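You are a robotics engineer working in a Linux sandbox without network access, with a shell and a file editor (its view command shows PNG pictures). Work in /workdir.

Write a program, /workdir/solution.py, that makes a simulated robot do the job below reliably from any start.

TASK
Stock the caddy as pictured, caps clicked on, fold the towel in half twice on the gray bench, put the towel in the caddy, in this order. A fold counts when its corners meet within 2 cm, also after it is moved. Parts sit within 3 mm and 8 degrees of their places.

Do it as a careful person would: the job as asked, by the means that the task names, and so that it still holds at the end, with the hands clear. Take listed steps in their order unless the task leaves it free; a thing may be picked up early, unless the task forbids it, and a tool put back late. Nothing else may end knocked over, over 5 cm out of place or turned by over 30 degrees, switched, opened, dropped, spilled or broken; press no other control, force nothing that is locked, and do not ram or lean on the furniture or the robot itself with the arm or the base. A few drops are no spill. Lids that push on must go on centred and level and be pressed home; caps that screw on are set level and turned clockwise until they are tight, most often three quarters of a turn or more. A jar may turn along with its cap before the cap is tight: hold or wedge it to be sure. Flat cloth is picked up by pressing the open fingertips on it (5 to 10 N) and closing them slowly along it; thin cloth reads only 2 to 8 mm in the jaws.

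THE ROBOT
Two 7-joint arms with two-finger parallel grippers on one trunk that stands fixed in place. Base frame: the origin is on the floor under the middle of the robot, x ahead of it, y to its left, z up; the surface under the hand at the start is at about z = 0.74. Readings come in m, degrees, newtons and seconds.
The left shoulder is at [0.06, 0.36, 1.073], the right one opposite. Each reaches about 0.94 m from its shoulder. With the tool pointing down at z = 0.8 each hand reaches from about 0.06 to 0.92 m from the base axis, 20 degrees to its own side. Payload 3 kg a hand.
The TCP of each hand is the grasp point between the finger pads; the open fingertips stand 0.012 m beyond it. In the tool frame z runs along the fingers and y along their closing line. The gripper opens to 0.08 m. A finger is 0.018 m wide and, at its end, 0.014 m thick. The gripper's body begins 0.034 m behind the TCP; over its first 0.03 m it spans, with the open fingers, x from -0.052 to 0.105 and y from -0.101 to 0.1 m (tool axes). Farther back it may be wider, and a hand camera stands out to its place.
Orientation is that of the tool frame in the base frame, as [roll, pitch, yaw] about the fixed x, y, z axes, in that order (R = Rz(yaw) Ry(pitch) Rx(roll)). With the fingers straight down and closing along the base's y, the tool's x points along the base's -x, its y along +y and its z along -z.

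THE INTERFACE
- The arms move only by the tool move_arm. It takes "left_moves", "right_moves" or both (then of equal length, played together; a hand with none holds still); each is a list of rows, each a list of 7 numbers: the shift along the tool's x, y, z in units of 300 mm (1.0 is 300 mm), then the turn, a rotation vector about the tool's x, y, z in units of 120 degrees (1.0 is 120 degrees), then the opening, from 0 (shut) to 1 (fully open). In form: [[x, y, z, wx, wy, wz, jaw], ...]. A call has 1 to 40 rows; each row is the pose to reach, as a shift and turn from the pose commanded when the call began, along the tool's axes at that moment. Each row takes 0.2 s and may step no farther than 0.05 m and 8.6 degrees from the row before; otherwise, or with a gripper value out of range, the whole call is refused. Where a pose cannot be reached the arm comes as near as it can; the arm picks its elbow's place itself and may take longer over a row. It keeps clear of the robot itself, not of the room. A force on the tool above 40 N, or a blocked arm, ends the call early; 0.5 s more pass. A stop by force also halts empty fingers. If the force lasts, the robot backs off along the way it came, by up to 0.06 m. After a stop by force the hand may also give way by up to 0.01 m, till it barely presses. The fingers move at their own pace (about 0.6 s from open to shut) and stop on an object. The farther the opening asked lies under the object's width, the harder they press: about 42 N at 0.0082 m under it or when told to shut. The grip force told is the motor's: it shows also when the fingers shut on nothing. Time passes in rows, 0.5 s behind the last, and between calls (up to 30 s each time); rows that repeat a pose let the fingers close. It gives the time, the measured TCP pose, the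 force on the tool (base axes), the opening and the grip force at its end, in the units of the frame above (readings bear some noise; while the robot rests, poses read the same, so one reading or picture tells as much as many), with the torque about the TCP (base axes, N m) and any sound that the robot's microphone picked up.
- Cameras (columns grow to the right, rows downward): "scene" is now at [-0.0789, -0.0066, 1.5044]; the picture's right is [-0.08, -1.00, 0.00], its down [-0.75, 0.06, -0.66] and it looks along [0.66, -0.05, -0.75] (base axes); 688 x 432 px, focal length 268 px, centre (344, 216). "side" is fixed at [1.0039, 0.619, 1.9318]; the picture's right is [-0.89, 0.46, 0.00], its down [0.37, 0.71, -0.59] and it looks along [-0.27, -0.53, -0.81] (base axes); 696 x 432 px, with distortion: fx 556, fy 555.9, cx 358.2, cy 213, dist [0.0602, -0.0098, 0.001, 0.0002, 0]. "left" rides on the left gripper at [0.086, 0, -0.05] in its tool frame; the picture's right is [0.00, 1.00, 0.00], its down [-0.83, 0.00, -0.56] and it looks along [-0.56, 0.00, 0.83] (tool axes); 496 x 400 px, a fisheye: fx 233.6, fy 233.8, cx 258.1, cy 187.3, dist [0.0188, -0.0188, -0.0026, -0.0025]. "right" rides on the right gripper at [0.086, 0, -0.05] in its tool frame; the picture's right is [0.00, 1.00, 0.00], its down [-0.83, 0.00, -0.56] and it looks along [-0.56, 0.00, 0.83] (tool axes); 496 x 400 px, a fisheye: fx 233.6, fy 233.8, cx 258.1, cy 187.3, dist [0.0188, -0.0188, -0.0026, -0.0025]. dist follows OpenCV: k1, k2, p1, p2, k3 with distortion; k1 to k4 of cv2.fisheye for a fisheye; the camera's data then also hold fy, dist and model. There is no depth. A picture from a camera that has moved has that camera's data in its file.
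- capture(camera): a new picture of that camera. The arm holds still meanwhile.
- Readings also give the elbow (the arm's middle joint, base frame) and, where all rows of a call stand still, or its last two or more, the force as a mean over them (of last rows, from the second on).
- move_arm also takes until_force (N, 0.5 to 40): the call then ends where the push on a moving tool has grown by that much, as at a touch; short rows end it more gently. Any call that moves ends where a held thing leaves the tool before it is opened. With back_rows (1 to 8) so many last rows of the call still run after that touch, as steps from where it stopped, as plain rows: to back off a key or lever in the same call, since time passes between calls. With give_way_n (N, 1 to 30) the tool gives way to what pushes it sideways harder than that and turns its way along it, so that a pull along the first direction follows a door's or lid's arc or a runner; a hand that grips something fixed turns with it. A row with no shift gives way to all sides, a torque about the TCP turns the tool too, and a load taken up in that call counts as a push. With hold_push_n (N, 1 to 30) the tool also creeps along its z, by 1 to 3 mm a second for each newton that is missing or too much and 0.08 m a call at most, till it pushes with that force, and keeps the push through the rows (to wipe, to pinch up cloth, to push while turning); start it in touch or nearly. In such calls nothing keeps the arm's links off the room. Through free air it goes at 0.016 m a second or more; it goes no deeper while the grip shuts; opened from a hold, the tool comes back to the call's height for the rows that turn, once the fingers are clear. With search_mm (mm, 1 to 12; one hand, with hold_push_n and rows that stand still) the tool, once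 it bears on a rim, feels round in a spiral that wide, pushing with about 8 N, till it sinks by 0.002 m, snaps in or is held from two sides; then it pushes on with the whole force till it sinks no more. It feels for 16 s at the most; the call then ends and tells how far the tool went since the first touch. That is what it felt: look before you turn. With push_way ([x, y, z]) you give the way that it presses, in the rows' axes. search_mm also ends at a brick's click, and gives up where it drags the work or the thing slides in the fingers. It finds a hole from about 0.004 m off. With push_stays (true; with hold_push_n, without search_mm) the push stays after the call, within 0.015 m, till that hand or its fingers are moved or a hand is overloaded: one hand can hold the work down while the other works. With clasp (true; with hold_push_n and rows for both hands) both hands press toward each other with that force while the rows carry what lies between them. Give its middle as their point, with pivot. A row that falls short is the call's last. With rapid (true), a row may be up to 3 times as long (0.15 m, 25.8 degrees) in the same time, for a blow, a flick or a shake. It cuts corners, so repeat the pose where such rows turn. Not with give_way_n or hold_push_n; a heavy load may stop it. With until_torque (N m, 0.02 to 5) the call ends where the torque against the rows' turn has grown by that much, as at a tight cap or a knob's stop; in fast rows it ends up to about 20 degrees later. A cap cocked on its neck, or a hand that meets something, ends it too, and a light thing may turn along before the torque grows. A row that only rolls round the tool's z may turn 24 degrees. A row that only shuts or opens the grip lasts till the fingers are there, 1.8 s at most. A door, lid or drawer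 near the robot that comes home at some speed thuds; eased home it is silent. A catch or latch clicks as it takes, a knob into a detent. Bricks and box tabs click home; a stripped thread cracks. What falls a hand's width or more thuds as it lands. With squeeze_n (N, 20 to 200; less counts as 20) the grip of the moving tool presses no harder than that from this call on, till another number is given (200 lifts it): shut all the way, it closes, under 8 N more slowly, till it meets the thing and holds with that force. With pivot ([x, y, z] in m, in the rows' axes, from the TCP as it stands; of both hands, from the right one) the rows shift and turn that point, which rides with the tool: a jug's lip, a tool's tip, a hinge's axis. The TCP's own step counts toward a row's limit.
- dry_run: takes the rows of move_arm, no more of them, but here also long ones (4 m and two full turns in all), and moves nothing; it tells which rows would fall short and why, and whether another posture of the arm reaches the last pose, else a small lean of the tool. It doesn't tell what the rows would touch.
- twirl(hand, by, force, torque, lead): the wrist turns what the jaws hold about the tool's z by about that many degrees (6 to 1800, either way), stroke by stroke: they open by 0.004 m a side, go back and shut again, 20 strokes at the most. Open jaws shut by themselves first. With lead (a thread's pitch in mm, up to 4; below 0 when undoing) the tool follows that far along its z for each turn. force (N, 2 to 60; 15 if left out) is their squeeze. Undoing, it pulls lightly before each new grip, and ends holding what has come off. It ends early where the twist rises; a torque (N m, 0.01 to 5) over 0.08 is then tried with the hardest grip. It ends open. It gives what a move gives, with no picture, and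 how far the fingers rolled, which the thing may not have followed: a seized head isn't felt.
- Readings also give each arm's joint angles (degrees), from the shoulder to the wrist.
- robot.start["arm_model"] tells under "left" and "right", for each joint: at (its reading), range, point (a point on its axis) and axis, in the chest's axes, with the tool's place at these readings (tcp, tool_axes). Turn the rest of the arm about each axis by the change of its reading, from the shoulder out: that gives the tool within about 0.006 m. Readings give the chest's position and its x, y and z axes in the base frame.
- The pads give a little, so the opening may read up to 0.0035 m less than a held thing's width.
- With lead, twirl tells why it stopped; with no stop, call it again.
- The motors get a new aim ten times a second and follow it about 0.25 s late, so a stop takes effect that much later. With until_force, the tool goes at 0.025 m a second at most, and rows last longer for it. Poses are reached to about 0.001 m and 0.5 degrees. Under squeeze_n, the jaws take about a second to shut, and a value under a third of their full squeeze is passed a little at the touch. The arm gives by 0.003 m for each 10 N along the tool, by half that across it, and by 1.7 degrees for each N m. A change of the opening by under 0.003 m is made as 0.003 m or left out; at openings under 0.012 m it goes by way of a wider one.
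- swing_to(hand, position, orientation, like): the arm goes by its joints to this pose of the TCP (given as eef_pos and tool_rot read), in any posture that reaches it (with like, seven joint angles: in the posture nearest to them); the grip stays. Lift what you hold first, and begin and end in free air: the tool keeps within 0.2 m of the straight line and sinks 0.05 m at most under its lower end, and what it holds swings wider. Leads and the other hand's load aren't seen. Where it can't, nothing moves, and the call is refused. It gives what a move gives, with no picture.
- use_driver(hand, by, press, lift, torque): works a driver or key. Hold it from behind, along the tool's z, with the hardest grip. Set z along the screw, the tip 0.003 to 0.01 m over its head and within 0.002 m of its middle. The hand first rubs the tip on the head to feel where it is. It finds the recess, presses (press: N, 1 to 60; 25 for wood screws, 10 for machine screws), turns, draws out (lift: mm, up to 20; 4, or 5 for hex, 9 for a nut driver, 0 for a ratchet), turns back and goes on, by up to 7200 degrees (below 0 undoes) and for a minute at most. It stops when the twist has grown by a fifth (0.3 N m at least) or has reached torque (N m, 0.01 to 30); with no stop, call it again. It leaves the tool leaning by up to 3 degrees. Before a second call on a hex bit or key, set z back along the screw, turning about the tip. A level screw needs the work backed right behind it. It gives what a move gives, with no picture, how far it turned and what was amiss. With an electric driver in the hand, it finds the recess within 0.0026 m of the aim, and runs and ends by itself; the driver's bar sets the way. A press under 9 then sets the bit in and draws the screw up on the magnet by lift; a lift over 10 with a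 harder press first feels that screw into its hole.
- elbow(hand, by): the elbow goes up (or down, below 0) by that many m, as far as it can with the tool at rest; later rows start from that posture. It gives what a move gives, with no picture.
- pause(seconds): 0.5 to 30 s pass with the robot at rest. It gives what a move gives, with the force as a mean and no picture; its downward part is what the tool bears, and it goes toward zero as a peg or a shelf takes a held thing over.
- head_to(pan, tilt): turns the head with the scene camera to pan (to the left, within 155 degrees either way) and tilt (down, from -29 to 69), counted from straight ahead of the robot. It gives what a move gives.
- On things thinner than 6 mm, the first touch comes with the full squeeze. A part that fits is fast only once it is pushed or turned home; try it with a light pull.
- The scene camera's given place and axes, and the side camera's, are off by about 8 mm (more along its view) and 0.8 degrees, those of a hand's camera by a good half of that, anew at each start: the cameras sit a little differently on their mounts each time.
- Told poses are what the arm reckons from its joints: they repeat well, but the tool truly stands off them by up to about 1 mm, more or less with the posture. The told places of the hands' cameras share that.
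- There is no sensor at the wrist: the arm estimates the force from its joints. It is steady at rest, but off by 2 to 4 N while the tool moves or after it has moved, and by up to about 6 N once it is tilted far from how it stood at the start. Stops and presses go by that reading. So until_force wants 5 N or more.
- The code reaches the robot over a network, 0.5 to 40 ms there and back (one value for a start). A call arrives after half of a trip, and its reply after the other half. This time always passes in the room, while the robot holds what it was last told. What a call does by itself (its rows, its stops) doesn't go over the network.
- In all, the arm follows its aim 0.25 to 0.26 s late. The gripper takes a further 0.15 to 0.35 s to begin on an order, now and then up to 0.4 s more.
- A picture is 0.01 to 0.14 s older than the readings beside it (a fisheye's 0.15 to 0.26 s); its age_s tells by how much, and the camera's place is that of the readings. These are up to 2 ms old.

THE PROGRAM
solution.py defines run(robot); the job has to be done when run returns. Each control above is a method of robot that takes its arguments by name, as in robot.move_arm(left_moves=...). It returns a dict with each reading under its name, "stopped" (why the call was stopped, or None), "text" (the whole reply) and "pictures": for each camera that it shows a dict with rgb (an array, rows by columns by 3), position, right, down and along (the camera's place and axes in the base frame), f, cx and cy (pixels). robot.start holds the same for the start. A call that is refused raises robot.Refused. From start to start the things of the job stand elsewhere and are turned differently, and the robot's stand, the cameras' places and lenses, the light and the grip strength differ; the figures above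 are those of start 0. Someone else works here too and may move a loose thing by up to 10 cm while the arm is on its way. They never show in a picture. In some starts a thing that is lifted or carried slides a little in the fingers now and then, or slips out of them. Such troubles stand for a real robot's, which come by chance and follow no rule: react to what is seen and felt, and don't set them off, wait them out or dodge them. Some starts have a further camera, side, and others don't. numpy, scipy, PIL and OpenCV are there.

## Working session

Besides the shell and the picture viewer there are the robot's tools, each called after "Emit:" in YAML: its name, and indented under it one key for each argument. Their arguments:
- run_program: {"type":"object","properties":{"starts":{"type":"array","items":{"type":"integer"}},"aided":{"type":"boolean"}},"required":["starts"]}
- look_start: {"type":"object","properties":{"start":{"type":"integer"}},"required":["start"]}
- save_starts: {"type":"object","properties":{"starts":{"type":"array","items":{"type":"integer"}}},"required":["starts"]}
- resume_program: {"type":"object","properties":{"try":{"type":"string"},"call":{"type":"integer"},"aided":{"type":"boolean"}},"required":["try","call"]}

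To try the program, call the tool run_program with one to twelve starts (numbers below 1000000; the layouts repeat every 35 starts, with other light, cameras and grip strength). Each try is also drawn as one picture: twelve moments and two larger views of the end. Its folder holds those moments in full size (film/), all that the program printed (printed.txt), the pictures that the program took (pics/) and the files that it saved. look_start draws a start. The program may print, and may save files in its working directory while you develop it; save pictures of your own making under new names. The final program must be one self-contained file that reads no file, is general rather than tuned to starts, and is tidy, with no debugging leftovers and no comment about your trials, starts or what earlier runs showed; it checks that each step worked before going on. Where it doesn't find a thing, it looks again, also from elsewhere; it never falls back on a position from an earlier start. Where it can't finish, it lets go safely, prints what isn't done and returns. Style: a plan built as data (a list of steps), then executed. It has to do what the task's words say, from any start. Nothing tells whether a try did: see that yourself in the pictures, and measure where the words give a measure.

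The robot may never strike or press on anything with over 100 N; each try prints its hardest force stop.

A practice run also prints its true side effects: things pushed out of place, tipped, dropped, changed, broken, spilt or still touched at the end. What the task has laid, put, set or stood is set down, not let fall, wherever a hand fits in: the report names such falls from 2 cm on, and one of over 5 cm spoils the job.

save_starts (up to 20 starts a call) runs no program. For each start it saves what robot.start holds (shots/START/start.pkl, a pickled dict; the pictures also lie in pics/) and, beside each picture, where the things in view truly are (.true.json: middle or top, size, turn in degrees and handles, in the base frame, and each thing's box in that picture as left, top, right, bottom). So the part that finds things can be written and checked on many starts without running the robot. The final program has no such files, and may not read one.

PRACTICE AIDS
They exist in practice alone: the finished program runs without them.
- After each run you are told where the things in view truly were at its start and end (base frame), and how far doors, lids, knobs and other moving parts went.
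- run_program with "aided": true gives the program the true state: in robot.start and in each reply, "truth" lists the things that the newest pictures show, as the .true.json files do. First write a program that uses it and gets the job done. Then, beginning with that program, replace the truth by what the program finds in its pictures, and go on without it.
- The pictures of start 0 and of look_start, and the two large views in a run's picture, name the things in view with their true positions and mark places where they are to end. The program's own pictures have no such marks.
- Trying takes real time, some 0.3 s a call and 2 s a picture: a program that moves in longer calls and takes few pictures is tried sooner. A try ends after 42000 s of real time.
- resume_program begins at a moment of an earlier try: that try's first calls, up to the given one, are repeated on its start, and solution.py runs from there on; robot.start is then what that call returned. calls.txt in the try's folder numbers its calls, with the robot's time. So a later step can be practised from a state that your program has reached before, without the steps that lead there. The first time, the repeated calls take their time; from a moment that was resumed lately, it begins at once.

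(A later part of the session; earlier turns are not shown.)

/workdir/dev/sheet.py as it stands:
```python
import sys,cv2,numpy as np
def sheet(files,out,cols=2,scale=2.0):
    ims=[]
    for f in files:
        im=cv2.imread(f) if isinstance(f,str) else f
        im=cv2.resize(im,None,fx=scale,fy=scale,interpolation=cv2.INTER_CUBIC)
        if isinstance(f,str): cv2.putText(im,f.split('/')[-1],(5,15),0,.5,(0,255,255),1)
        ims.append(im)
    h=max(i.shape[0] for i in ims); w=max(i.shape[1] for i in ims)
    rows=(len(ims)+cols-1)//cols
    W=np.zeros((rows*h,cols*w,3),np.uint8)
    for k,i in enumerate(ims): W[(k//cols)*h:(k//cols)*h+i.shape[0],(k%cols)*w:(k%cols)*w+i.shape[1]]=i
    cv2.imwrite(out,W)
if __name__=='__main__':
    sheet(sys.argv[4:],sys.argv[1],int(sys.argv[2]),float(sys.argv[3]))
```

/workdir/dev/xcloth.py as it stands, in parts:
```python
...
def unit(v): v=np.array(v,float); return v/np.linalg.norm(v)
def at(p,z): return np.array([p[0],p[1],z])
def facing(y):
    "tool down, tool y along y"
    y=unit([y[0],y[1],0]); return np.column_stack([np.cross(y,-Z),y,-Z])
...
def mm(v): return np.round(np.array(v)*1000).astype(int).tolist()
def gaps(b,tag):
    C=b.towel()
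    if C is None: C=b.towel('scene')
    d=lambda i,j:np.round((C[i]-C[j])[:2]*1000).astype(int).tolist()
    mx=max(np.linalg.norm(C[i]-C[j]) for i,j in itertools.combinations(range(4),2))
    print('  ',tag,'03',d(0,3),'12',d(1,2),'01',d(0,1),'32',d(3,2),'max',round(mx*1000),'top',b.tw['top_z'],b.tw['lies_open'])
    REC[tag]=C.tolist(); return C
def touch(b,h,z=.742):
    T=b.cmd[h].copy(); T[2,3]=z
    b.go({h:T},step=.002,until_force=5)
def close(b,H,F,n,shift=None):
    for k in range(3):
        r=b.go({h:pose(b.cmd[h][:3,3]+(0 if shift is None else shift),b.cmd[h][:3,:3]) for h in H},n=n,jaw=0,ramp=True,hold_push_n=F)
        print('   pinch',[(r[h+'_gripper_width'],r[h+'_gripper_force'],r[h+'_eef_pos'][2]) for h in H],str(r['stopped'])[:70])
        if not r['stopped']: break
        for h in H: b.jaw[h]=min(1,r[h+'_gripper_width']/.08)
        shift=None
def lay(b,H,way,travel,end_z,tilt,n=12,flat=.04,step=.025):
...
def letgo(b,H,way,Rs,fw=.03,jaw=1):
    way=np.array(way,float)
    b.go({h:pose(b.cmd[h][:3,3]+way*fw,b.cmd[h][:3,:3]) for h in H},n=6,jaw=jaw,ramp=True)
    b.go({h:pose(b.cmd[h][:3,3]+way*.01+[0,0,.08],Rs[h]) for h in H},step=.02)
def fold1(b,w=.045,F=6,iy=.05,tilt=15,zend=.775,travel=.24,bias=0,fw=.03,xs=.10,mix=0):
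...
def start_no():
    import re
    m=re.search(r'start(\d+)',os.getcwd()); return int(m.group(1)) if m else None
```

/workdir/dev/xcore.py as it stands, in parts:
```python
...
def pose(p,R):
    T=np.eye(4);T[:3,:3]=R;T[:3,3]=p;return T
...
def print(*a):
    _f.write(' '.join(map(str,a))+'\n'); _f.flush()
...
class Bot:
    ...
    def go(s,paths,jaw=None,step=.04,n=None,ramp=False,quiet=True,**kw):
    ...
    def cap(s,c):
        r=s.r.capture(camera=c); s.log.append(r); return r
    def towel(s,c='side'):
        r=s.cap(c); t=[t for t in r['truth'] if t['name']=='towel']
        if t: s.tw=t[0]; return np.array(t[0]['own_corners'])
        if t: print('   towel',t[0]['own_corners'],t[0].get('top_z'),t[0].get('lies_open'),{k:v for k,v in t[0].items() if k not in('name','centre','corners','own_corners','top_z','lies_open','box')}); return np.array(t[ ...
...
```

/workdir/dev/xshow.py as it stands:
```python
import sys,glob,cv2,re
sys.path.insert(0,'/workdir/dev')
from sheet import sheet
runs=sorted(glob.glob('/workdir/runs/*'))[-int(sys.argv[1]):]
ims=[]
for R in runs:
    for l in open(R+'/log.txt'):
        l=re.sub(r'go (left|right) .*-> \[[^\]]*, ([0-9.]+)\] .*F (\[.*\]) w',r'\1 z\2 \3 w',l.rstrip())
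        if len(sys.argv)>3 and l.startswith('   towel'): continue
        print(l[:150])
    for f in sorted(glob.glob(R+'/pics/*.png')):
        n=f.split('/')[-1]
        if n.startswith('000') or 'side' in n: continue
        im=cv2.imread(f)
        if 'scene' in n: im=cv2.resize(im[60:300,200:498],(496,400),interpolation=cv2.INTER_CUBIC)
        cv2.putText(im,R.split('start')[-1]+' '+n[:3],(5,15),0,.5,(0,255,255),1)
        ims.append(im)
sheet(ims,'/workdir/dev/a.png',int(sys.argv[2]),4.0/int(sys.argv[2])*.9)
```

Emit:
run_program:
  starts: [55,90,125,56,91,126]
  aided: true

```text
start 55: the program ran to its end; ended at 54 s after 28 calls; force stops 0; side effects: none; picture: runs/015_start55/film.png
truly, at the start (base frame, m): polish bottle middle [0.572, 0.31, 0.795], turned 170.0 degrees; cleaner bottle middle [0.566, 0.185, 0.795], turned -50.0 degrees; red buffing block middle [0.622, 0.287, 0.782], turned -108.0 degrees; blue buffing block middle [0.505, 0.193, 0.782], turned -127.0 degrees; black bottle cap middle [0.464, 0.264, 0.76], turned -95.0 degrees; black bottle cap middle [0.428, 0.18, 0.76], turned -155.0 degrees; towel middle [0.567, -0.07, 0.741], its own corners [[0.393, 0.109, 0.741], [0.392, -0.233, 0.741], [0.733, -0.243, 0.741], [0.734, 0.101, 0.741]], 100% lying open; gray bench top [0.747, -0.07, 0.74], turned 90.0 degrees; caddy top [0.581, -0.4, 0.746], turned -90.0 degrees; care goods board middle [0.523, 0.244, 0.746], turned -94.0 degrees; caddy middle [0.552, -0.4, 0.752], turned -90.0 degrees; towel tub middle [0.816, 0.407, 0.77], turned -100.0 degrees; care kit leaflet middle [0.94, -0.121, 0.873], turned -78.0 degrees
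truly, at the end (base frame, m): polish bottle middle [0.572, 0.31, 0.795], turned 170.0 degrees; cleaner bottle middle [0.566, 0.185, 0.795], turned -50.0 degrees; red buffing block middle [0.622, 0.287, 0.782], turned -108.0 degrees; blue buffing block middle [0.505, 0.193, 0.782], turned -127.0 degrees; black bottle cap middle [0.464, 0.264, 0.76], turned -95.0 degrees; black bottle cap middle [0.428, 0.18, 0.76], turned -155.0 degrees; towel middle [0.473, -0.089, 0.755], its own corners [[0.468, 0.056, 0.741], [0.477, -0.16, 0.741], [0.514, -0.032, 0.75], [0.538, -0.021, 0.741]], 28% lying open; gray bench top [0.747, -0.07, 0.74], turned 90.0 degrees; caddy top [0.581, -0.4, 0.746], turned -90.0 degrees; care goods board middle [0.523, 0.244, 0.746], turned -94.0 degrees; caddy middle [0.552, -0.4, 0.752], turned -90.0 degrees; towel tub middle [0.816, 0.407, 0.77], turned -100.0 degrees

start 90: the program ran to its end; ended at 71 s after 28 calls; force stops 0; side effects: none; picture: runs/015_start90/film.png
truly, at the start (base frame, m): polish bottle middle [0.573, 0.31, 0.795], turned 170.0 degrees; cleaner bottle middle [0.566, 0.185, 0.795], turned -50.0 degrees; red buffing block middle [0.622, 0.287, 0.782], turned -108.0 degrees; blue buffing block middle [0.505, 0.193, 0.782], turned -127.0 degrees; black bottle cap middle [0.464, 0.264, 0.76], turned -95.0 degrees; black bottle cap middle [0.428, 0.18, 0.76], turned -155.0 degrees; towel middle [0.567, -0.071, 0.741], its own corners [[0.393, 0.109, 0.741], [0.392, -0.233, 0.741], [0.733, -0.243, 0.741], [0.734, 0.1, 0.741]], 100% lying open; gray bench top [0.747, -0.07, 0.74], turned 90.0 degrees; caddy top [0.581, -0.4, 0.746], turned -90.0 degrees; caddy middle [0.552, -0.4, 0.752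], turned -90.0 degrees; care goods board middle [0.523, 0.244, 0.746], turned -94.0 degrees; towel tub middle [0.816, 0.407, 0.77], turned -100.0 degrees
truly, at the end (base frame, m): polish bottle middle [0.573, 0.31, 0.795], turned 170.0 degrees; cleaner bottle middle [0.566, 0.185, 0.795], turned -50.0 degrees; red buffing block middle [0.622, 0.287, 0.782], turned -108.0 degrees; blue buffing block middle [0.505, 0.193, 0.782], turned -127.0 degrees; black bottle cap middle [0.464, 0.264, 0.76], turned -95.0 degrees; black bottle cap middle [0.428, 0.18, 0.76], turned -155.0 degrees; towel middle [0.486, -0.099, 0.758], its own corners [[0.458, 0.039, 0.741], [0.437, -0.14, 0.741], [0.565, -0.055, 0.741], [0.556, -0.032, 0.753]], 27% lying open; gray bench top [0.747, -0.07, 0.74], turned 90.0 degrees; caddy top [0.581, -0.4, 0.746], turned -90.0 degrees; care goods board middle [0.523, 0.244, 0.746], turned -94.0 degrees; caddy middle [0.552, -0.4, 0.752], turned -90.0 degrees; towel tub middle [0.816, 0.407, 0.77], turned -100.0 degrees

start 125: the program ran to its end; ended at 59 s after 28 calls; force stops 0; side effects: none; picture: runs/015_start125/film.png
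truly, at the start (base frame, m): polish bottle middle [0.573, 0.31, 0.795], turned 170.0 degrees; cleaner bottle middle [0.566, 0.185, 0.795], turned -50.0 degrees; red buffing block middle [0.622, 0.287, 0.782], turned -108.0 degrees; blue buffing block middle [0.505, 0.193, 0.782], turned -127.0 degrees; black bottle cap middle [0.464, 0.264, 0.76], turned -95.0 degrees; black bottle cap middle [0.428, 0.18, 0.76], turned -155.0 degrees; towel middle [0.567, -0.071, 0.741], its own corners [[0.393, 0.109, 0.741], [0.392, -0.233, 0.741], [0.733, -0.243, 0.741], [0.734, 0.1, 0.741]], 100% lying open; gray bench top [0.747, -0.07, 0.74], turned 90.0 degrees; caddy top [0.581, -0.4, 0.746], turned -90.0 degrees; care goods board middle [0.523, 0.244, 0.746], turned -94.0 degrees; caddy middle [0.552, -0.4, 0.752], turned -90.0 degrees; towel tub middle [0.816, 0.407, 0.77], turned -100.0 degrees
truly, at the end (base frame, m): polish bottle middle [0.573, 0.31, 0.795], turned 170.0 degrees; cleaner bottle middle [0.566, 0.185, 0.795], turned -50.0 degrees; red buffing block middle [0.622, 0.287, 0.782], turned -108.0 degrees; blue buffing block middle [0.505, 0.193, 0.782], turned -127.0 degrees; black bottle cap middle [0.464, 0.264, 0.76], turned -95.0 degrees; black bottle cap middle [0.428, 0.18, 0.76], turned -155.0 degrees; towel middle [0.479, -0.144, 0.747], its own corners [[0.508, -0.019, 0.741], [0.55, -0.06, 0.741], [0.56, -0.069, 0.741], [0.523, -0.04, 0.741]], 29% lying open; gray bench top [0.747, -0.07, 0.74], turned 90.0 degrees; caddy top [0.581, -0.4, 0.746], turned -90.0 degrees; care goods board middle [0.523, 0.244, 0.746], turned -94.0 degrees; caddy middle [0.552, -0.4, 0.752], turned -90.0 degrees; towel tub middle [0.816, 0.407, 0.77], turned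 -100.0 degrees

start 56: the program ran to its end; ended at 55 s after 28 calls; force stops 0; side effects: none; picture: runs/015_start56/film.png
truly, at the start (base frame, m): polish bottle middle [0.456, 0.285, 0.795], turned -171.0 degrees; cleaner bottle middle [0.526, 0.227, 0.795], turned -155.0 degrees; red buffing block middle [0.635, 0.286, 0.752], turned 112.0 degrees; blue buffing block middle [0.41, 0.26, 0.782], turned 111.0 degrees; black bottle cap middle [0.555, 0.343, 0.76], turned 122.0 degrees; black bottle cap middle [0.38, 0.314, 0.76], turned 120.0 degrees; towel middle [0.517, -0.071, 0.741], its own corners [[0.343, 0.109, 0.741], [0.342, -0.233, 0.741], [0.683, -0.243, 0.741], [0.684, 0.1, 0.741]], 100% lying open; gray bench top [0.697, -0.07, 0.74], turned 90.0 degrees; caddy top [0.531, -0.4, 0.746], turned -90.0 degrees; care goods board middle [0.472, 0.258, 0.746], turned -81.0 degrees; caddy middle [0.502, -0.4, 0.752], turned -90.0 degrees; towel tub middle [0.767, 0.415, 0.77], turned -107.0 degrees; care kit leaflet middle [0.855, -0.105, 0.873], turned -97.0 degrees
truly, at the end (base frame, m): polish bottle middle [0.456, 0.285, 0.795], turned -171.0 degrees; cleaner bottle middle [0.526, 0.227, 0.795], turned -155.0 degrees; red buffing block middle [0.635, 0.286, 0.752], turned 112.0 degrees; blue buffing block middle [0.41, 0.26, 0.782], turned 111.0 degrees; black bottle cap middle [0.555, 0.343, 0.76], turned 122.0 degrees; black bottle cap middle [0.38, 0.314, 0.76], turned 120.0 degrees; towel middle [0.431, -0.127, 0.749], its own corners [[0.498, -0.022, 0.742], [0.493, -0.037, 0.741], [0.5, -0.048, 0.741], [0.482, -0.026, 0.745]], 26% lying open; gray bench top [0.697, -0.07, 0.74], turned 90.0 degrees;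 caddy top [0.531, -0.4, 0.746], turned -90.0 degrees; care goods board middle [0.472, 0.258, 0.746], turned -81.0 degrees; caddy middle [0.502, -0.4, 0.752], turned -90.0 degrees; towel tub middle [0.767, 0.415, 0.77], turned -107.0 degrees; care kit leaflet middle [0.855, -0.105, 0.873], turned -97.0 degrees

start 91: the program ran to its end; ended at 60 s after 28 calls; force stops 0; side effects: none; picture: runs/015_start91/film.png
truly, at the start (base frame, m): polish bottle middle [0.456, 0.285, 0.795], turned -171.0 degrees; cleaner bottle middle [0.526, 0.227, 0.795], turned -155.0 degrees; red buffing block middle [0.635, 0.286, 0.752], turned 112.0 degrees; blue buffing block middle [0.41, 0.26, 0.782], turned 111.0 degrees; black bottle cap middle [0.555, 0.343, 0.76], turned 122.0 degrees; black bottle cap middle [0.38, 0.314, 0.76], turned 120.0 degrees; towel middle [0.517, -0.071, 0.741], its own corners [[0.343, 0.109, 0.741], [0.342, -0.233, 0.741], [0.683, -0.243, 0.741], [0.684, 0.1, 0.741]], 100% lying open; gray bench top [0.697, -0.07, 0.74], turned 90.0 degrees; caddy top [0.531, -0.4, 0.746], turned -90.0 degrees; care goods board middle [0.472, 0.258, 0.746], turned -81.0 degrees; caddy middle [0.502, -0.4, 0.752], turned -90.0 degrees; towel tub middle [0.767, 0.415, 0.77], turned -107.0 degrees; care kit leaflet middle [0.855, -0.105, 0.873], turned -97.0 degrees
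truly, at the end (base frame, m): polish bottle middle [0.456, 0.285, 0.795], turned -171.0 degrees; cleaner bottle middle [0.526, 0.227, 0.795], turned -155.0 degrees; red buffing block middle [0.635, 0.286, 0.752], turned 112.0 degrees; blue buffing block middle [0.41, 0.26, 0.782], turned 111.0 degrees; black bottle cap middle [0.555, 0.343, 0.76], turned 122.0 degrees; black bottle cap middle [0.38, 0.314, 0.76], turned 120.0 degrees; towel middle [0.457, -0.09, 0.754], its own corners [[0.511, 0.061, 0.741], [0.54, -0.172, 0.741], [0.504, -0.032, 0.752], [0.517, -0.03, 0.753]], 27% lying open; gray bench top [0.697, -0.07, 0.74], turned 90.0 degrees; caddy top [0.531, -0.4, 0.746], turned -90.0 degrees; care goods board middle [0.472, 0.258, 0.746], turned -81.0 degrees; caddy middle [0.502, -0.4, 0.752], turned -90.0 degrees; care kit leaflet middle [0.855, -0.105, 0.873], turned -97.0 degrees; towel tub middle [0.767, 0.415, 0.77], turned -107.0 degrees

start 126: the program ran to its end; ended at 60 s after 28 calls; force stops 0; side effects: none; picture: runs/015_start126/film.png
truly, at the start (base frame, m): polish bottle middle [0.456, 0.285, 0.795], turned -171.0 degrees; cleaner bottle middle [0.526, 0.227, 0.795], turned -155.0 degrees; red buffing block middle [0.635, 0.286, 0.752], turned 112.0 degrees; blue buffing block middle [0.41, 0.26, 0.782], turned 111.0 degrees; black bottle cap middle [0.555, 0.343, 0.76], turned 122.0 degrees; black bottle cap middle [0.38, 0.314, 0.76], turned 120.0 degrees; towel middle [0.517, -0.071, 0.741], its own corners [[0.343, 0.109, 0.741], [0.342, -0.233, 0.741], [0.683, -0.243, 0.741], [0.684, 0.1, 0.741]], 100% lying open; gray bench top [0.697, -0.07, 0.74], turned 90.0 degrees; caddy top [0.531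, -0.4, 0.746], turned -90.0 degrees; care goods board middle [0.472, 0.258, 0.746], turned -81.0 degrees; caddy middle [0.502, -0.4, 0.752], turned -90.0 degrees; towel tub middle [0.767, 0.415, 0.77], turned -107.0 degrees; care kit leaflet middle [0.855, -0.105, 0.873], turned -97.0 degrees
truly, at the end (base frame, m): polish bottle middle [0.456, 0.285, 0.795], turned -171.0 degrees; cleaner bottle middle [0.526, 0.227, 0.795], turned -155.0 degrees; red buffing block middle [0.635, 0.286, 0.752], turned 112.0 degrees; blue buffing block middle [0.41, 0.26, 0.782], turned 111.0 degrees; black bottle cap middle [0.555, 0.343, 0.76], turned 122.0 degrees; black bottle cap middle [0.38, 0.314, 0.76], turned 120.0 degrees; towel middle [0.447, -0.129, 0.749], its own corners [[0.54, -0.024, 0.741], [0.517, -0.066, 0.741], [0.523, -0.073, 0.741], [0.535, -0.057, 0.743]], 29% lying open; gray bench top [0.697, -0.07, 0.74], turned 90.0 degrees; caddy top [0.531, -0.4, 0.746], turned -90.0 degrees; care goods board middle [0.472, 0.258, 0.746], turned -81.0 degrees; caddy middle [0.502, -0.4, 0.752], turned -90.0 degrees; care kit leaflet middle [0.855, -0.105, 0.873], turned -97.0 degrees; towel tub middle [0.767, 0.415, 0.77], turned -107.0 degrees
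```

```bash
cd /workdir && python dev/xshow.py 6 6
```

```text
P 125 {'w': 0.08, 'F': 10}
   pinch [(0.0023, 34.6, 0.7544), (0.0021, 35.2, 0.7538)] None
   moved [19, 22, -21, -22] 0.758
   f1 03 [-2, 8] 12 [-5, 6] 01 [0, 343] 32 [-3, 341] max 349 top 0.757 0.53
   pinch [(0.0068, 2.9, 0.7546)] None
   moved [-25, 33, 33, -29] 0.797
   hang z [755, 788, 790, 782] 0.0034
   f2 03 [-15, 21] 12 [-10, 9] 01 [-42, 41] 32 [-37, 29] max 72 top 0.782 0.29
P 126 {'w': 0.08, 'F': 10, 'dx': 0.03}
   pinch [(0.0021, 24.3, 0.754), (0.0021, 24.0, 0.7544)] None
   moved [20, 23, -21, -23] 0.76
   f1 03 [1, 8] 12 [-5, 4] 01 [1, 343] 32 [-5, 339] max 347 top 0.757 0.53
   pinch [(0.0035, 8.4, 0.755)] None
   moved [-26, 42, 43, -42] 0.78
   hang z [757, 796, 794, 793] 0.0035
   f2 03 [5, 33] 12 [-6, 7] 01 [23, 42] 32 [12, 16] max 52 top 0.778 0.29
P 55 {'w': 0.045, 'F': 6}
   pinch [(0.0024, 23.7, 0.7529), (0.0024, 27.2, 0.7536)] None
   moved [21, 23, -20, -22] 0.759
   f1 03 [-4, 9] 12 [-4, 6] 01 [-3, 342] 32 [-3, 339] max 348 top 0.758 0.53
   pinch [(0.0044, 2.4, 0.7543)] None
   moved [-5, 8, 23, -11] 0.766
   hang z [741, 741, 767, 766] 0.0024
   f2 03 [-70, 77] 12 [-37, -128] 01 [-9, 216] 32 [24, 11] max 216 top 0.786 0.28
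P 56 {'w': 0.052, 'F': 10}
   pinch [(0.0021, 41.0, 0.7541), (0.0021, 41.4, 0.7537)] None
   moved [19, 22, -22, -22] 0.758
   f1 03 [2, 8] 12 [-4, 5] 01 [1, 343] 32 [-5, 340] max 348 top 0.757 0.53
   pinch [(0.0076, 26.5, 0.7559)] None
   moved [-21, 19, 20, -21] 0.785
   hang z [765, 774, 776, 774] 0.0043
   f2 03 [16, 4] 12 [-7, 11] 01 [5, 15] 32 [-18, 22] max 29 top 0.775 0.26
P 90 {'w': 0.045, 'F': 10}
   pinch [(0.0022, 30.2, 0.7535), (0.0022, 20.6, 0.7538)] None
   moved [19, 23, -22, -22] 0.758
   f1 03 [1, 7] 12 [-5, 5] 01 [2, 343] 32 [-4, 341] max 348 top 0.757 0.53
   pinch [(0.0025, 10.2, 0.7543)] None
   moved [-15, 19, 23, -19] 0.785
   hang z [741, 741, 780, 767] 0.0022
   f2 03 [-98, 71] 12 [-128, -85] 01 [21, 179] 32 [-9, 23] max 180 top 0.788 0.27
P 91 {'w': 0.045, 'F': 10, 'dx': 0.03}
   pinch [(0.0022, 27.0, 0.7538), (0.0022, 26.8, 0.7539)] None
   moved [20, 22, -20, -23] 0.759
   f1 03 [1, 10] 12 [-5, 4] 01 [3, 343] 32 [-3, 337] max 347 top 0.757 0.53
   pinch [(0.0032, 6.0, 0.7546)] None
   moved [-13, 9, 26, -19] 0.773
   hang z [741, 742, 777, 781] 0.0025
   f2 03 [-6, 91] 12 [36, -140] 01 [-29, 233] 32 [13, 2] max 235 top 0.791 0.27
```

View /workdir/dev/a.png

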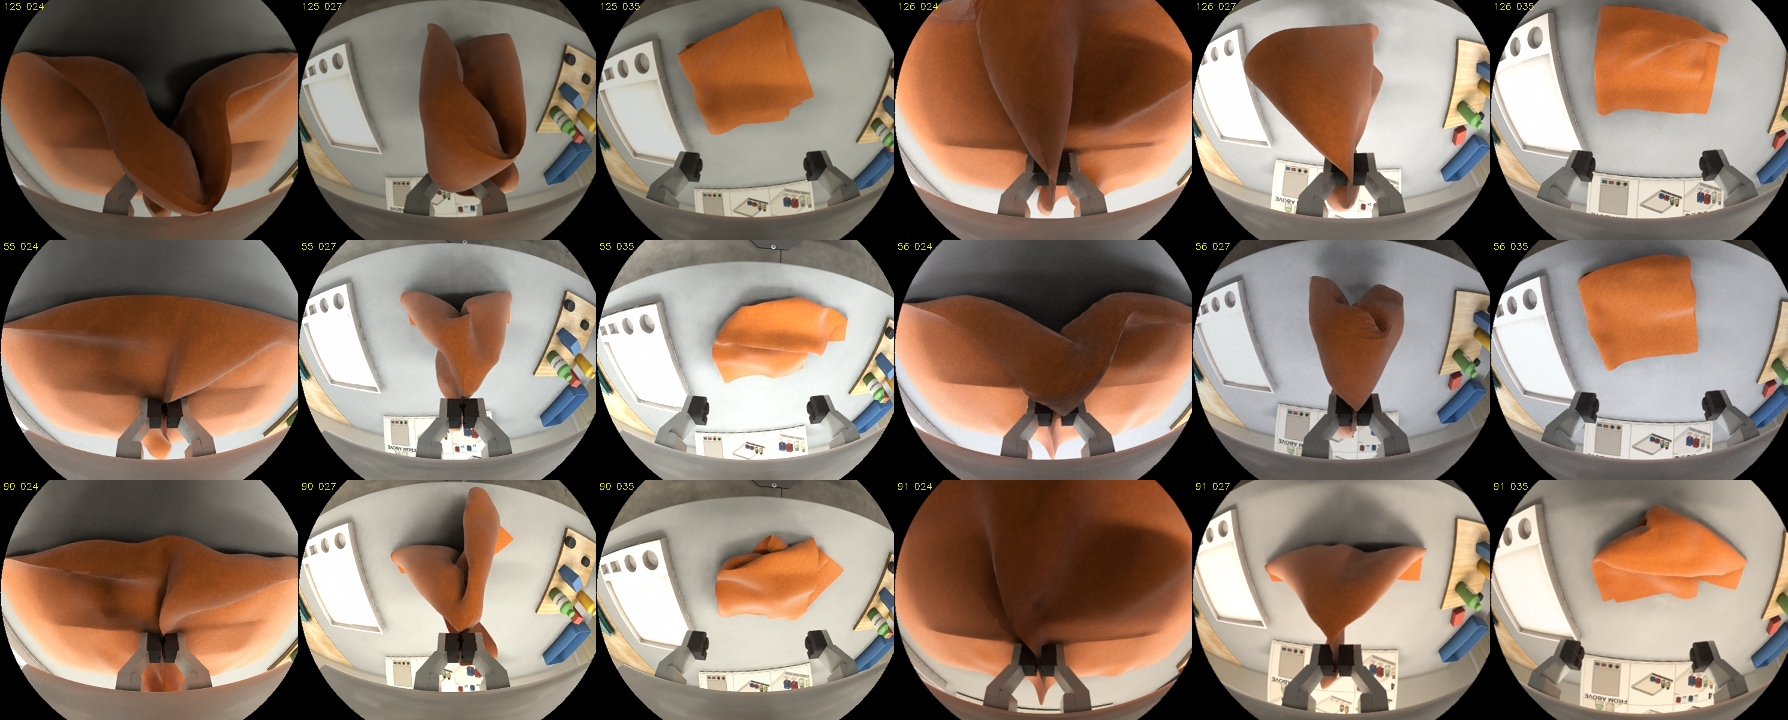

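```bash
cd /workdir && cat >> dev/xcloth.py <<'E'
def lean(axis,a): return Rot.from_rotvec(np.array(axis)*a,degrees=True).as_matrix()
def fold2b(b,C,w=.048,F=16,n=14,bias=0,tilt=15,zend=.778,travel=.24,fw=.03,a=12,i0=.022,i1=.025,far='right',ys=.16):
    near='left' if far=='right' else 'right'; H=[near,far]
    ey=unit((C[0]+C[3]-C[1]-C[2])*[1,1,0]); ex=np.cross(ey,Z)
    c=C.mean(0)+ey*bias
    P={near:c-ex*(.163-i0),far:c-ex*i1}
    R={near:lean(ey,-a)@facing(ey),far:lean(ey,a)@facing(-ey)}
    sg=1 if far=='right' else -1
    b.go({far:pose(at(P[far]+ex*.05-ey*sg*.1,.95),facing(-ex*sg)),near:pose(at(P[near]+ey*sg*.25,.95),facing(ey))},jaw=w/.08)
    b.go({far:pose(at(P[far]+ex*.01,.81),R[far]),near:pose(at(P[near]+ey*sg*.25,.9),R[near])})
    b.go({near:[pose(at(P[near]-ex*.01,.81),R[near]),pose(at(P[near],.765),R[near])],far:[b.cmd[far],pose(at(P[far],.765),R[far])]})
    print('  q',b.last['left_joint angles'],b.last['right_joint angles'])
    for h in H: touch(b,h)
    close(b,H,F,n); print('   moved',mm((b.towel()-C)@ey),b.tw['top_z'])
    for h in H: b.cap(h)
    b.go({h:pose(at(P[h],.94),R[h]) for h in H},step=.02); print('   hang z',mm(b.towel()[:,2]),[b.last[h+'_gripper_width'] for h in H])
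    for h in H: b.cap(h)
    b.go({h:pose(at(P[h]+ey*ys,.93),R[h]) for h in H},step=.02)
    lay(b,H,-ey,travel,zend,tilt); gaps(b,'held')
    letgo(b,H,-ey,R,fw); C=gaps(b,'f2')
    b.go({near:pose(at(P[near]+ey*sg*.3,.98),facing(ey))})
    b.go({far:pose(at(C.mean(0)-ex*.11-ey*.083,.92),facing(-ey))}); b.cap(far)
    return C,ex,ey
E
cat dev/xcore.py dev/xcloth.py > solution.py; cat >> solution.py <<'E'
def run(robot):
    b=Bot(robot); s=start_no()
    p={55:dict(F=16),90:dict(F=22),125:dict(F=16,far='left')}[s]
    print('P',s,p)
    C=fold1(b); fold2b(b,C,**p)
E
```

```text
(no output)
```

Emit:
run_program:
  starts: [55,90,125]
  aided: true

```text
start 55: the program ran to its end; ended at 61 s after 35 calls; force stops 0; side effects: none; picture: runs/016_start55/film.png
truly, at the start (base frame, m): polish bottle middle [0.572, 0.31, 0.795], turned 170.0 degrees; cleaner bottle middle [0.566, 0.185, 0.795], turned -50.0 degrees; red buffing block middle [0.622, 0.287, 0.782], turned -108.0 degrees; blue buffing block middle [0.505, 0.193, 0.782], turned -127.0 degrees; black bottle cap middle [0.464, 0.264, 0.76], turned -95.0 degrees; black bottle cap middle [0.428, 0.18, 0.76], turned -155.0 degrees; towel middle [0.567, -0.07, 0.741], its own corners [[0.393, 0.109, 0.741], [0.392, -0.233, 0.741], [0.733, -0.243, 0.741], [0.734, 0.101, 0.741]], 100% lying open; gray bench top [0.747, -0.07, 0.74], turned 90.0 degrees; caddy top [0.581, -0.4, 0.746], turned -90.0 degrees; care goods board middle [0.523, 0.244, 0.746], turned -94.0 degrees; caddy middle [0.552, -0.4, 0.752], turned -90.0 degrees; towel tub middle [0.816, 0.407, 0.77], turned -100.0 degrees; care kit leaflet middle [0.94, -0.121, 0.873], turned -78.0 degrees
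truly, at the end (base frame, m): polish bottle middle [0.572, 0.31, 0.795], turned 170.0 degrees; cleaner bottle middle [0.566, 0.185, 0.795], turned -50.0 degrees; red buffing block middle [0.622, 0.287, 0.782], turned -108.0 degrees; blue buffing block middle [0.505, 0.193, 0.782], turned -127.0 degrees; black bottle cap middle [0.464, 0.264, 0.76], turned -95.0 degrees; black bottle cap middle [0.428, 0.18, 0.76], turned -155.0 degrees; towel middle [0.473, -0.246, 0.75], its own corners [[0.53, -0.12, 0.741], [0.541, -0.297, 0.741], [0.568, -0.285, 0.741], [0.538, -0.139, 0.742]], 27% lying open; gray bench top [0.747, -0.07, 0.74], turned 90.0 degrees; caddy top [0.597, -0.465, 0.746], turned -83.0 degrees; caddy middle [0.568, -0.469, 0.752], turned -83.0 degrees

start 90: the program ran to its end; ended at 61 s after 35 calls; force stops 0; side effects: none; picture: runs/016_start90/film.png
truly, at the start (base frame, m): polish bottle middle [0.573, 0.31, 0.795], turned 170.0 degrees; cleaner bottle middle [0.566, 0.185, 0.795], turned -50.0 degrees; red buffing block middle [0.622, 0.287, 0.782], turned -108.0 degrees; blue buffing block middle [0.505, 0.193, 0.782], turned -127.0 degrees; black bottle cap middle [0.464, 0.264, 0.76], turned -95.0 degrees; black bottle cap middle [0.428, 0.18, 0.76], turned -155.0 degrees; towel middle [0.567, -0.071, 0.741], its own corners [[0.393, 0.109, 0.741], [0.392, -0.233, 0.741], [0.733, -0.243, 0.741], [0.734, 0.1, 0.741]], 100% lying open; gray bench top [0.747, -0.07, 0.74], turned 90.0 degrees; caddy top [0.581, -0.4, 0.746], turned -90.0 degrees; caddy middle [0.552, -0.4, 0.752], turned -90.0 degrees; care goods board middle [0.523, 0.244, 0.746], turned -94.0 degrees; towel tub middle [0.816, 0.407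, 0.77], turned -100.0 degrees
truly, at the end (base frame, m): polish bottle middle [0.573, 0.31, 0.795], turned 170.0 degrees; cleaner bottle middle [0.566, 0.185, 0.795], turned -50.0 degrees; red buffing block middle [0.622, 0.287, 0.782], turned -108.0 degrees; blue buffing block middle [0.505, 0.193, 0.782], turned -127.0 degrees; black bottle cap middle [0.464, 0.264, 0.76], turned -95.0 degrees; black bottle cap middle [0.428, 0.18, 0.76], turned -155.0 degrees; towel middle [0.478, -0.247, 0.752], its own corners [[0.497, -0.113, 0.741], [0.575, -0.234, 0.741], [0.583, -0.207, 0.741], [0.527, -0.142, 0.741]], 28% lying open; gray bench top [0.747, -0.07, 0.74], turned 90.0 degrees; caddy top [0.594, -0.483, 0.746], turned -85.0 degrees; caddy middle [0.566, -0.486, 0.752], turned -85.0 degrees; care kit leaflet middle [0.94, -0.121, 0.873], turned -78.0 degrees

start 125: the program ran to its end; ended at 70 s after 37 calls; force stops 0; side effects: none; picture: runs/016_start125/film.png
truly, at the start (base frame, m): polish bottle middle [0.573, 0.31, 0.795], turned 170.0 degrees; cleaner bottle middle [0.566, 0.185, 0.795], turned -50.0 degrees; red buffing block middle [0.622, 0.287, 0.782], turned -108.0 degrees; blue buffing block middle [0.505, 0.193, 0.782], turned -127.0 degrees; black bottle cap middle [0.464, 0.264, 0.76], turned -95.0 degrees; black bottle cap middle [0.428, 0.18, 0.76], turned -155.0 degrees; towel middle [0.567, -0.071, 0.741], its own corners [[0.393, 0.109, 0.741], [0.392, -0.233, 0.741], [0.733, -0.243, 0.741], [0.734, 0.1, 0.741]], 100% lying open; gray bench top [0.747, -0.07, 0.74], turned 90.0 degrees; caddy top [0.581, -0.4, 0.746], turned -90.0 degrees; care goods board middle [0.523, 0.244, 0.746], turned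 -94.0 degrees; caddy middle [0.552, -0.4, 0.752], turned -90.0 degrees; towel tub middle [0.816, 0.407, 0.77], turned -100.0 degrees
truly, at the end (base frame, m): polish bottle middle [0.573, 0.31, 0.795], turned 170.0 degrees; cleaner bottle middle [0.566, 0.185, 0.795], turned -50.0 degrees; red buffing block middle [0.622, 0.287, 0.782], turned -108.0 degrees; blue buffing block middle [0.505, 0.193, 0.782], turned -127.0 degrees; black bottle cap middle [0.464, 0.264, 0.76], turned -95.0 degrees; black bottle cap middle [0.428, 0.18, 0.76], turned -155.0 degrees; towel middle [0.451, -0.072, 0.751], its own corners [[0.464, 0.017, 0.741], [0.428, -0.042, 0.741], [0.559, -0.01, 0.741], [0.543, 0.003, 0.742]], 30% lying open; gray bench top [0.747, -0.07, 0.74], turned 90.0 degrees; caddy top [0.581, -0.4, 0.746], turned -90.0 degrees; caddy middle [0.552, -0.4, 0.752], turned -90.0 degrees; care goods board middle [0.523, 0.244, 0.746], turned -94.0 degrees
```

```bash
cd /workdir && python dev/xshow.py 3 5
```

```text
P 125 {'F': 16, 'far': 'left'}
   pinch [(0.0023, 35.7, 0.7545), (0.0021, 34.7, 0.7538)] None
   moved [21, 22, -21, -21] 0.758
   f1 03 [-3, 6] 12 [-7, 7] 01 [-1, 342] 32 [-5, 343] max 349 top 0.757 0.53
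  q [5.9, 56.7, 39.8, 93.3, -32.4, 53.4, -122.5] [26.7, 26.7, 4.9, 139.4, -63.5, 8.8, 93.0]
   pinch [(0.0238, 0.7, 0.7563), (0.023, 0.1, 0.7572)] stopped in row 7 (left hand): the held thing left the tool; the comman
    ['the right wrist leant on something, up to 11 N']
   pinch [(0.0042, 4.2, 0.7566), (0.003, 0.5, 0.7572)] stopped in row 12 (left hand): the held thing left the tool; the comma
    ['the right wrist leant on something, up to 24 N']
   pinch [(0.0023, 34.9, 0.7561), (0.0023, 34.8, 0.7565)] None
   moved [-6, 6, 21, -18] 0.761
    ['the right wrist leant on something, up to 21 N']
   hang z [741, 741, 762, 767] [0.0023, 0.0023]
   held 03 [-76, 13] 12 [-130, -34] 01 [36, 60] 32 [-18, 13] max 134 top 0.789 0.29
   f2 03 [-79, 14] 12 [-131, -32] 01 [36, 59] 32 [-16, 13] max 135 top 0.792 0.3
P 55 {'F': 16}
   pinch [(0.0024, 26.8, 0.7529), (0.0024, 26.4, 0.7537)] None
   moved [21, 22, -20, -24] 0.759
   f1 03 [-3, 9] 12 [-5, 5] 01 [-3, 343] 32 [-5, 339] max 348 top 0.757 0.54
  q [60.3, 34.0, -10.5, 125.9, -15.6, 14.1, 67.7] [24.9, 37.2, 5.0, 113.5, 4.2, 40.2, -154.7]
   pinch [(0.0028, 26.5, 0.7552), (0.0024, 12.5, 0.7559)] None
   moved [-7, 14, 24, -16] 0.761
    ['left hand out of reach, approached as far as the arm can: row 4 (row 4: the arm would meet the other arm; short by 0.003 m and 0.0 degrees)']
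   hang z [741, 741, 743, 742] [0.0024, 0.0024]
    ['left hand out of reach, approached as far as the arm can: row 1 (row 1: the arm would meet the other arm; short by 0.013 m and 0.0 degrees)']
   held 03 [-8, 18] 12 [-27, -11] 01 [-9, 174] 32 [-28, 145] max 174 top 0.783 0.25
    ['left hand out of reach, approached as far as the arm can: row 4 (row 4: the arm is stretched; short by 0.007 m and 0.0 degrees)']
   f2 03 [-8, 19] 12 [-27, -12] 01 [-11, 177] 32 [-30, 146] max 177 top 0.78 0.27
    ['left hand out of reach, approached as far as the arm can: row 2 (row 2: the arm would meet the other arm; short by 0.006 m and 0.0 degrees)']
    ['right hand out of reach, approached as far as the arm can: row 1 (row 1: the arm would meet the other arm; short by 0.011 m and 1.0 degrees)']
P 90 {'F': 22}
   pinch [(0.0022, 29.6, 0.7534), (0.0022, 29.2, 0.7537)] None
   moved [21, 22, -20, -23] 0.759
   f1 03 [-2, 8] 12 [-5, 7] 01 [-1, 343] 32 [-4, 342] max 350 top 0.757 0.54
  q [-92.2, -40.3, 148.1, 125.3, 34.4, 16.3, 31.1] [21.8, 37.3, 8.4, 113.7, 1.0, 40.0, -152.1]
    ['the right forearm leant on something, up to 16 N']
   pinch [(0.0043, 30.1, 0.7561), (0.0032, 7.6, 0.7559)] None
   moved [-18, 25, 27, -20] 0.766
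    ['left hand out of reach, approached as far as the arm can: row 3 (row 3: the arm would meet the other arm; short by 0.012 m and 0.0 degrees)', 't
   hang z [741, 741, 743, 742] [0.004, 0.0025]
    ['left hand out of reach, approached as far as the arm can: row 1 (row 1: the arm would meet the other arm; short by 0.012 m and 0.0 degrees)']
   held 03 [-31, 28] 12 [-8, -27] 01 [-79, 119] 32 [-56, 64] max 143 top 0.787 0.26
    ['left hand out of reach, approached as far as the arm can: row 5 (row 5: the arm is stretched; short by 0.007 m and 0.0 degrees)']
   f2 03 [-30, 29] 12 [-8, -27] 01 [-78, 121] 32 [-56, 65] max 144 top 0.781 0.28
    ['left hand out of reach, approached as far as the arm can: row 2 (row 2: the arm would meet the other arm; short by 0.02 m and 0.0 degrees)']
    ['right hand out of reach, approached as far as the arm can: row 1 (row 1: the arm would meet the other arm; short by 0.035 m and 3.0 degrees)']
```

View /workdir/dev/a.png

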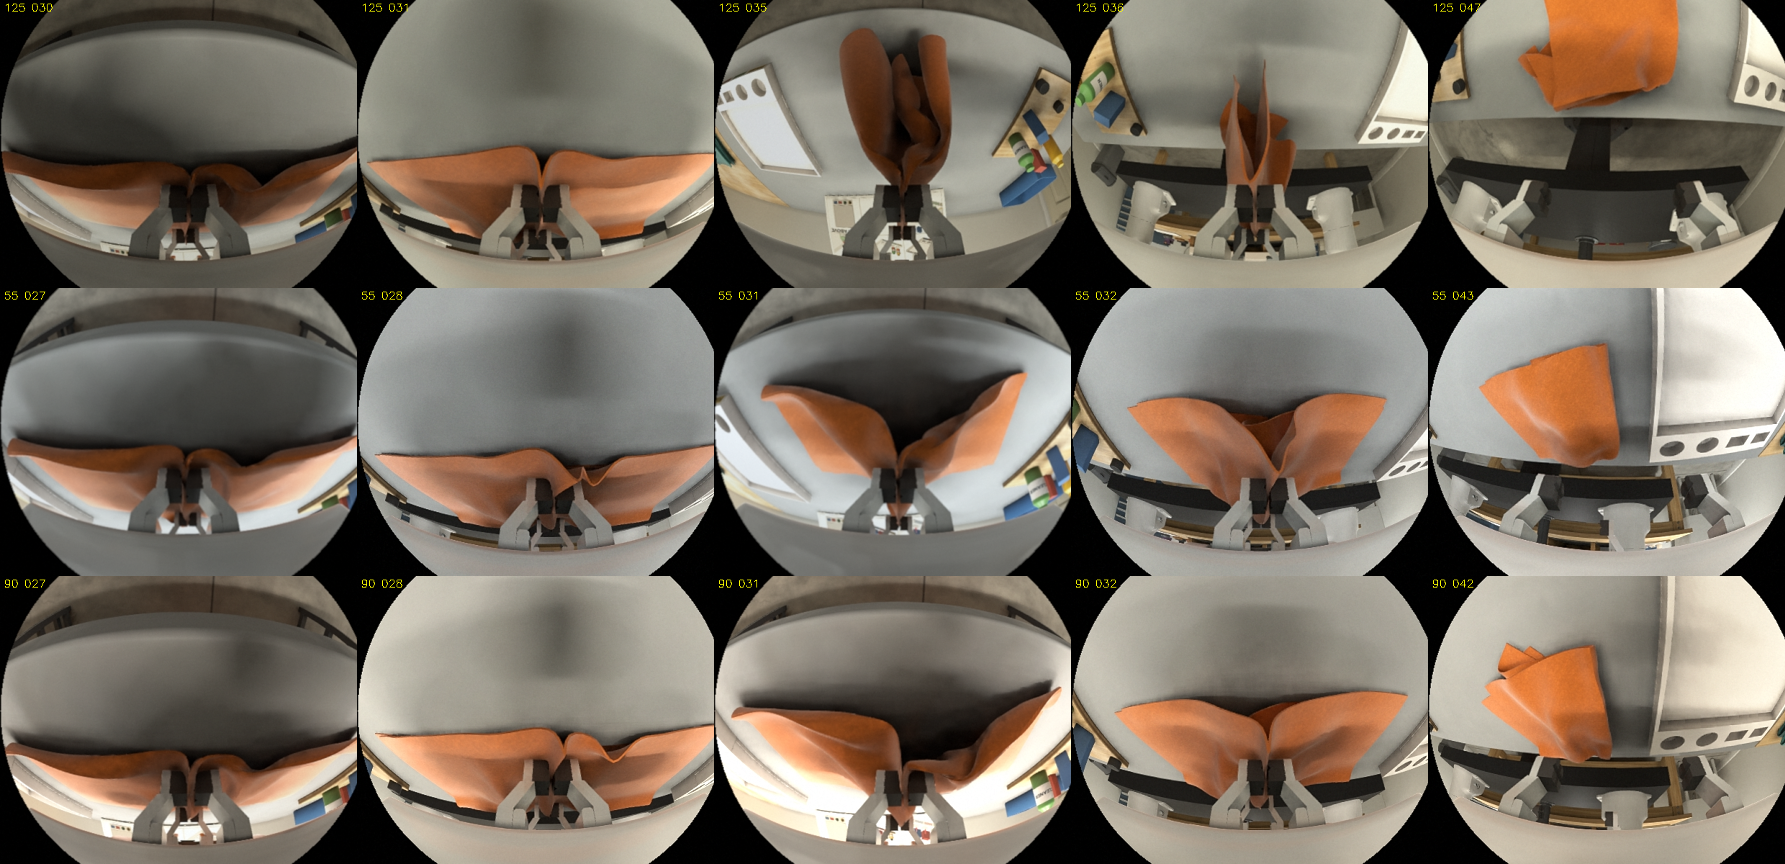

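```bash
cd /workdir && cat >> dev/xcloth.py <<'E'
def edge_pinch(b,h,E,out,R,reach=.041,w=.056,F=10,n=14,tip=1.5,z0=.768):
    "E point on the edge, out = outward normal; inner finger stays put"
    ax=np.cross(Z,out); R=lean(ax,tip)@R
    P=E-out*(reach-w/2)
    b.go({h:[pose(at(P,.84),R),pose(at(P,z0),R)]},jaw=w/.08); touch(b,h); print('   touch z',b.last[h+'_eef_pos'][2])
    Q=E-out*(reach-.002)
    for k in range(3):
        r=b.go({h:pose(at(Q,b.cmd[h][2,3]),R)},n=n,jaw=0,ramp=True,hold_push_n=F)
        print('   epinch',r[h+'_gripper_width'],r[h+'_gripper_force'],r[h+'_eef_pos'][2],r[h+'_force'],str(r['stopped'])[:70])
        if not r['stopped']: break
        b.jaw[h]=min(1,r[h+'_gripper_width']/.08)
    return Q
def fold2c(b,C,reach=.041,w=.056,F=10,tip=1.5,k=.7,tilt=20,zend=.772,short=.04,dx=0):
    h='right'
    ey=unit((C[0]+C[3]-C[1]-C[2])*[1,1,0]); ex=np.cross(ey,Z); R=facing(ey)
    A=(C[0]+C[3])/2-ex*(.083-dx); B=(C[1]+C[2])/2-ex*(.083-dx)
    Q=edge_pinch(b,h,A,ey,R,reach,w,F,tip=tip); print('   moved',mm((b.towel()-C)@ey),b.tw['top_z']); b.cap(h)
    Eend=B+ey*short; mid=(Q+Eend)/2; rad=np.linalg.norm((Q-Eend)[:2])/2; z0=b.cmd[h][2,3]
    P=[pose(at(mid+ey*rad*np.cos(t),z0+(zend-z0)*t/np.pi+k*rad*np.sin(t)),lean(ex,tilt*t/np.pi)@R) for t in np.linspace(0,np.pi,17)[1:]]
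    b.go({h:P[:8]},step=.02); print('   mid',mm(b.towel()-C),b.last[h+'_gripper_width']); b.cap(h)
    b.go({h:P[8:]},step=.02); gaps(b,'held'); b.cap(h)
    T=b.cmd[h]; b.go({h:T},n=4,jaw=.4,ramp=True)
    b.go({h:[pose(T[:3,3]-ey*.02+Z*.01,T[:3,:3]),pose(T[:3,3]-ey*.04+Z*.06,R)]},step=.01); C=gaps(b,'f2')
    b.go({h:pose(at(C.mean(0)-ex*.05+ey*.083,.90),R)},jaw=1); b.cap(h)
    return C,ex,ey
E
cat dev/xcore.py dev/xcloth.py > solution.py; cat >> solution.py <<'E'
def run(robot):
    b=Bot(robot); s=start_no()
    p={55:dict(),90:dict(tip=3),125:dict(reach=.062,w=.08)}[s]
    print('P',s,p)
    C=fold1(b); fold2c(b,C,**p)
E
```

```text
(no output)
```

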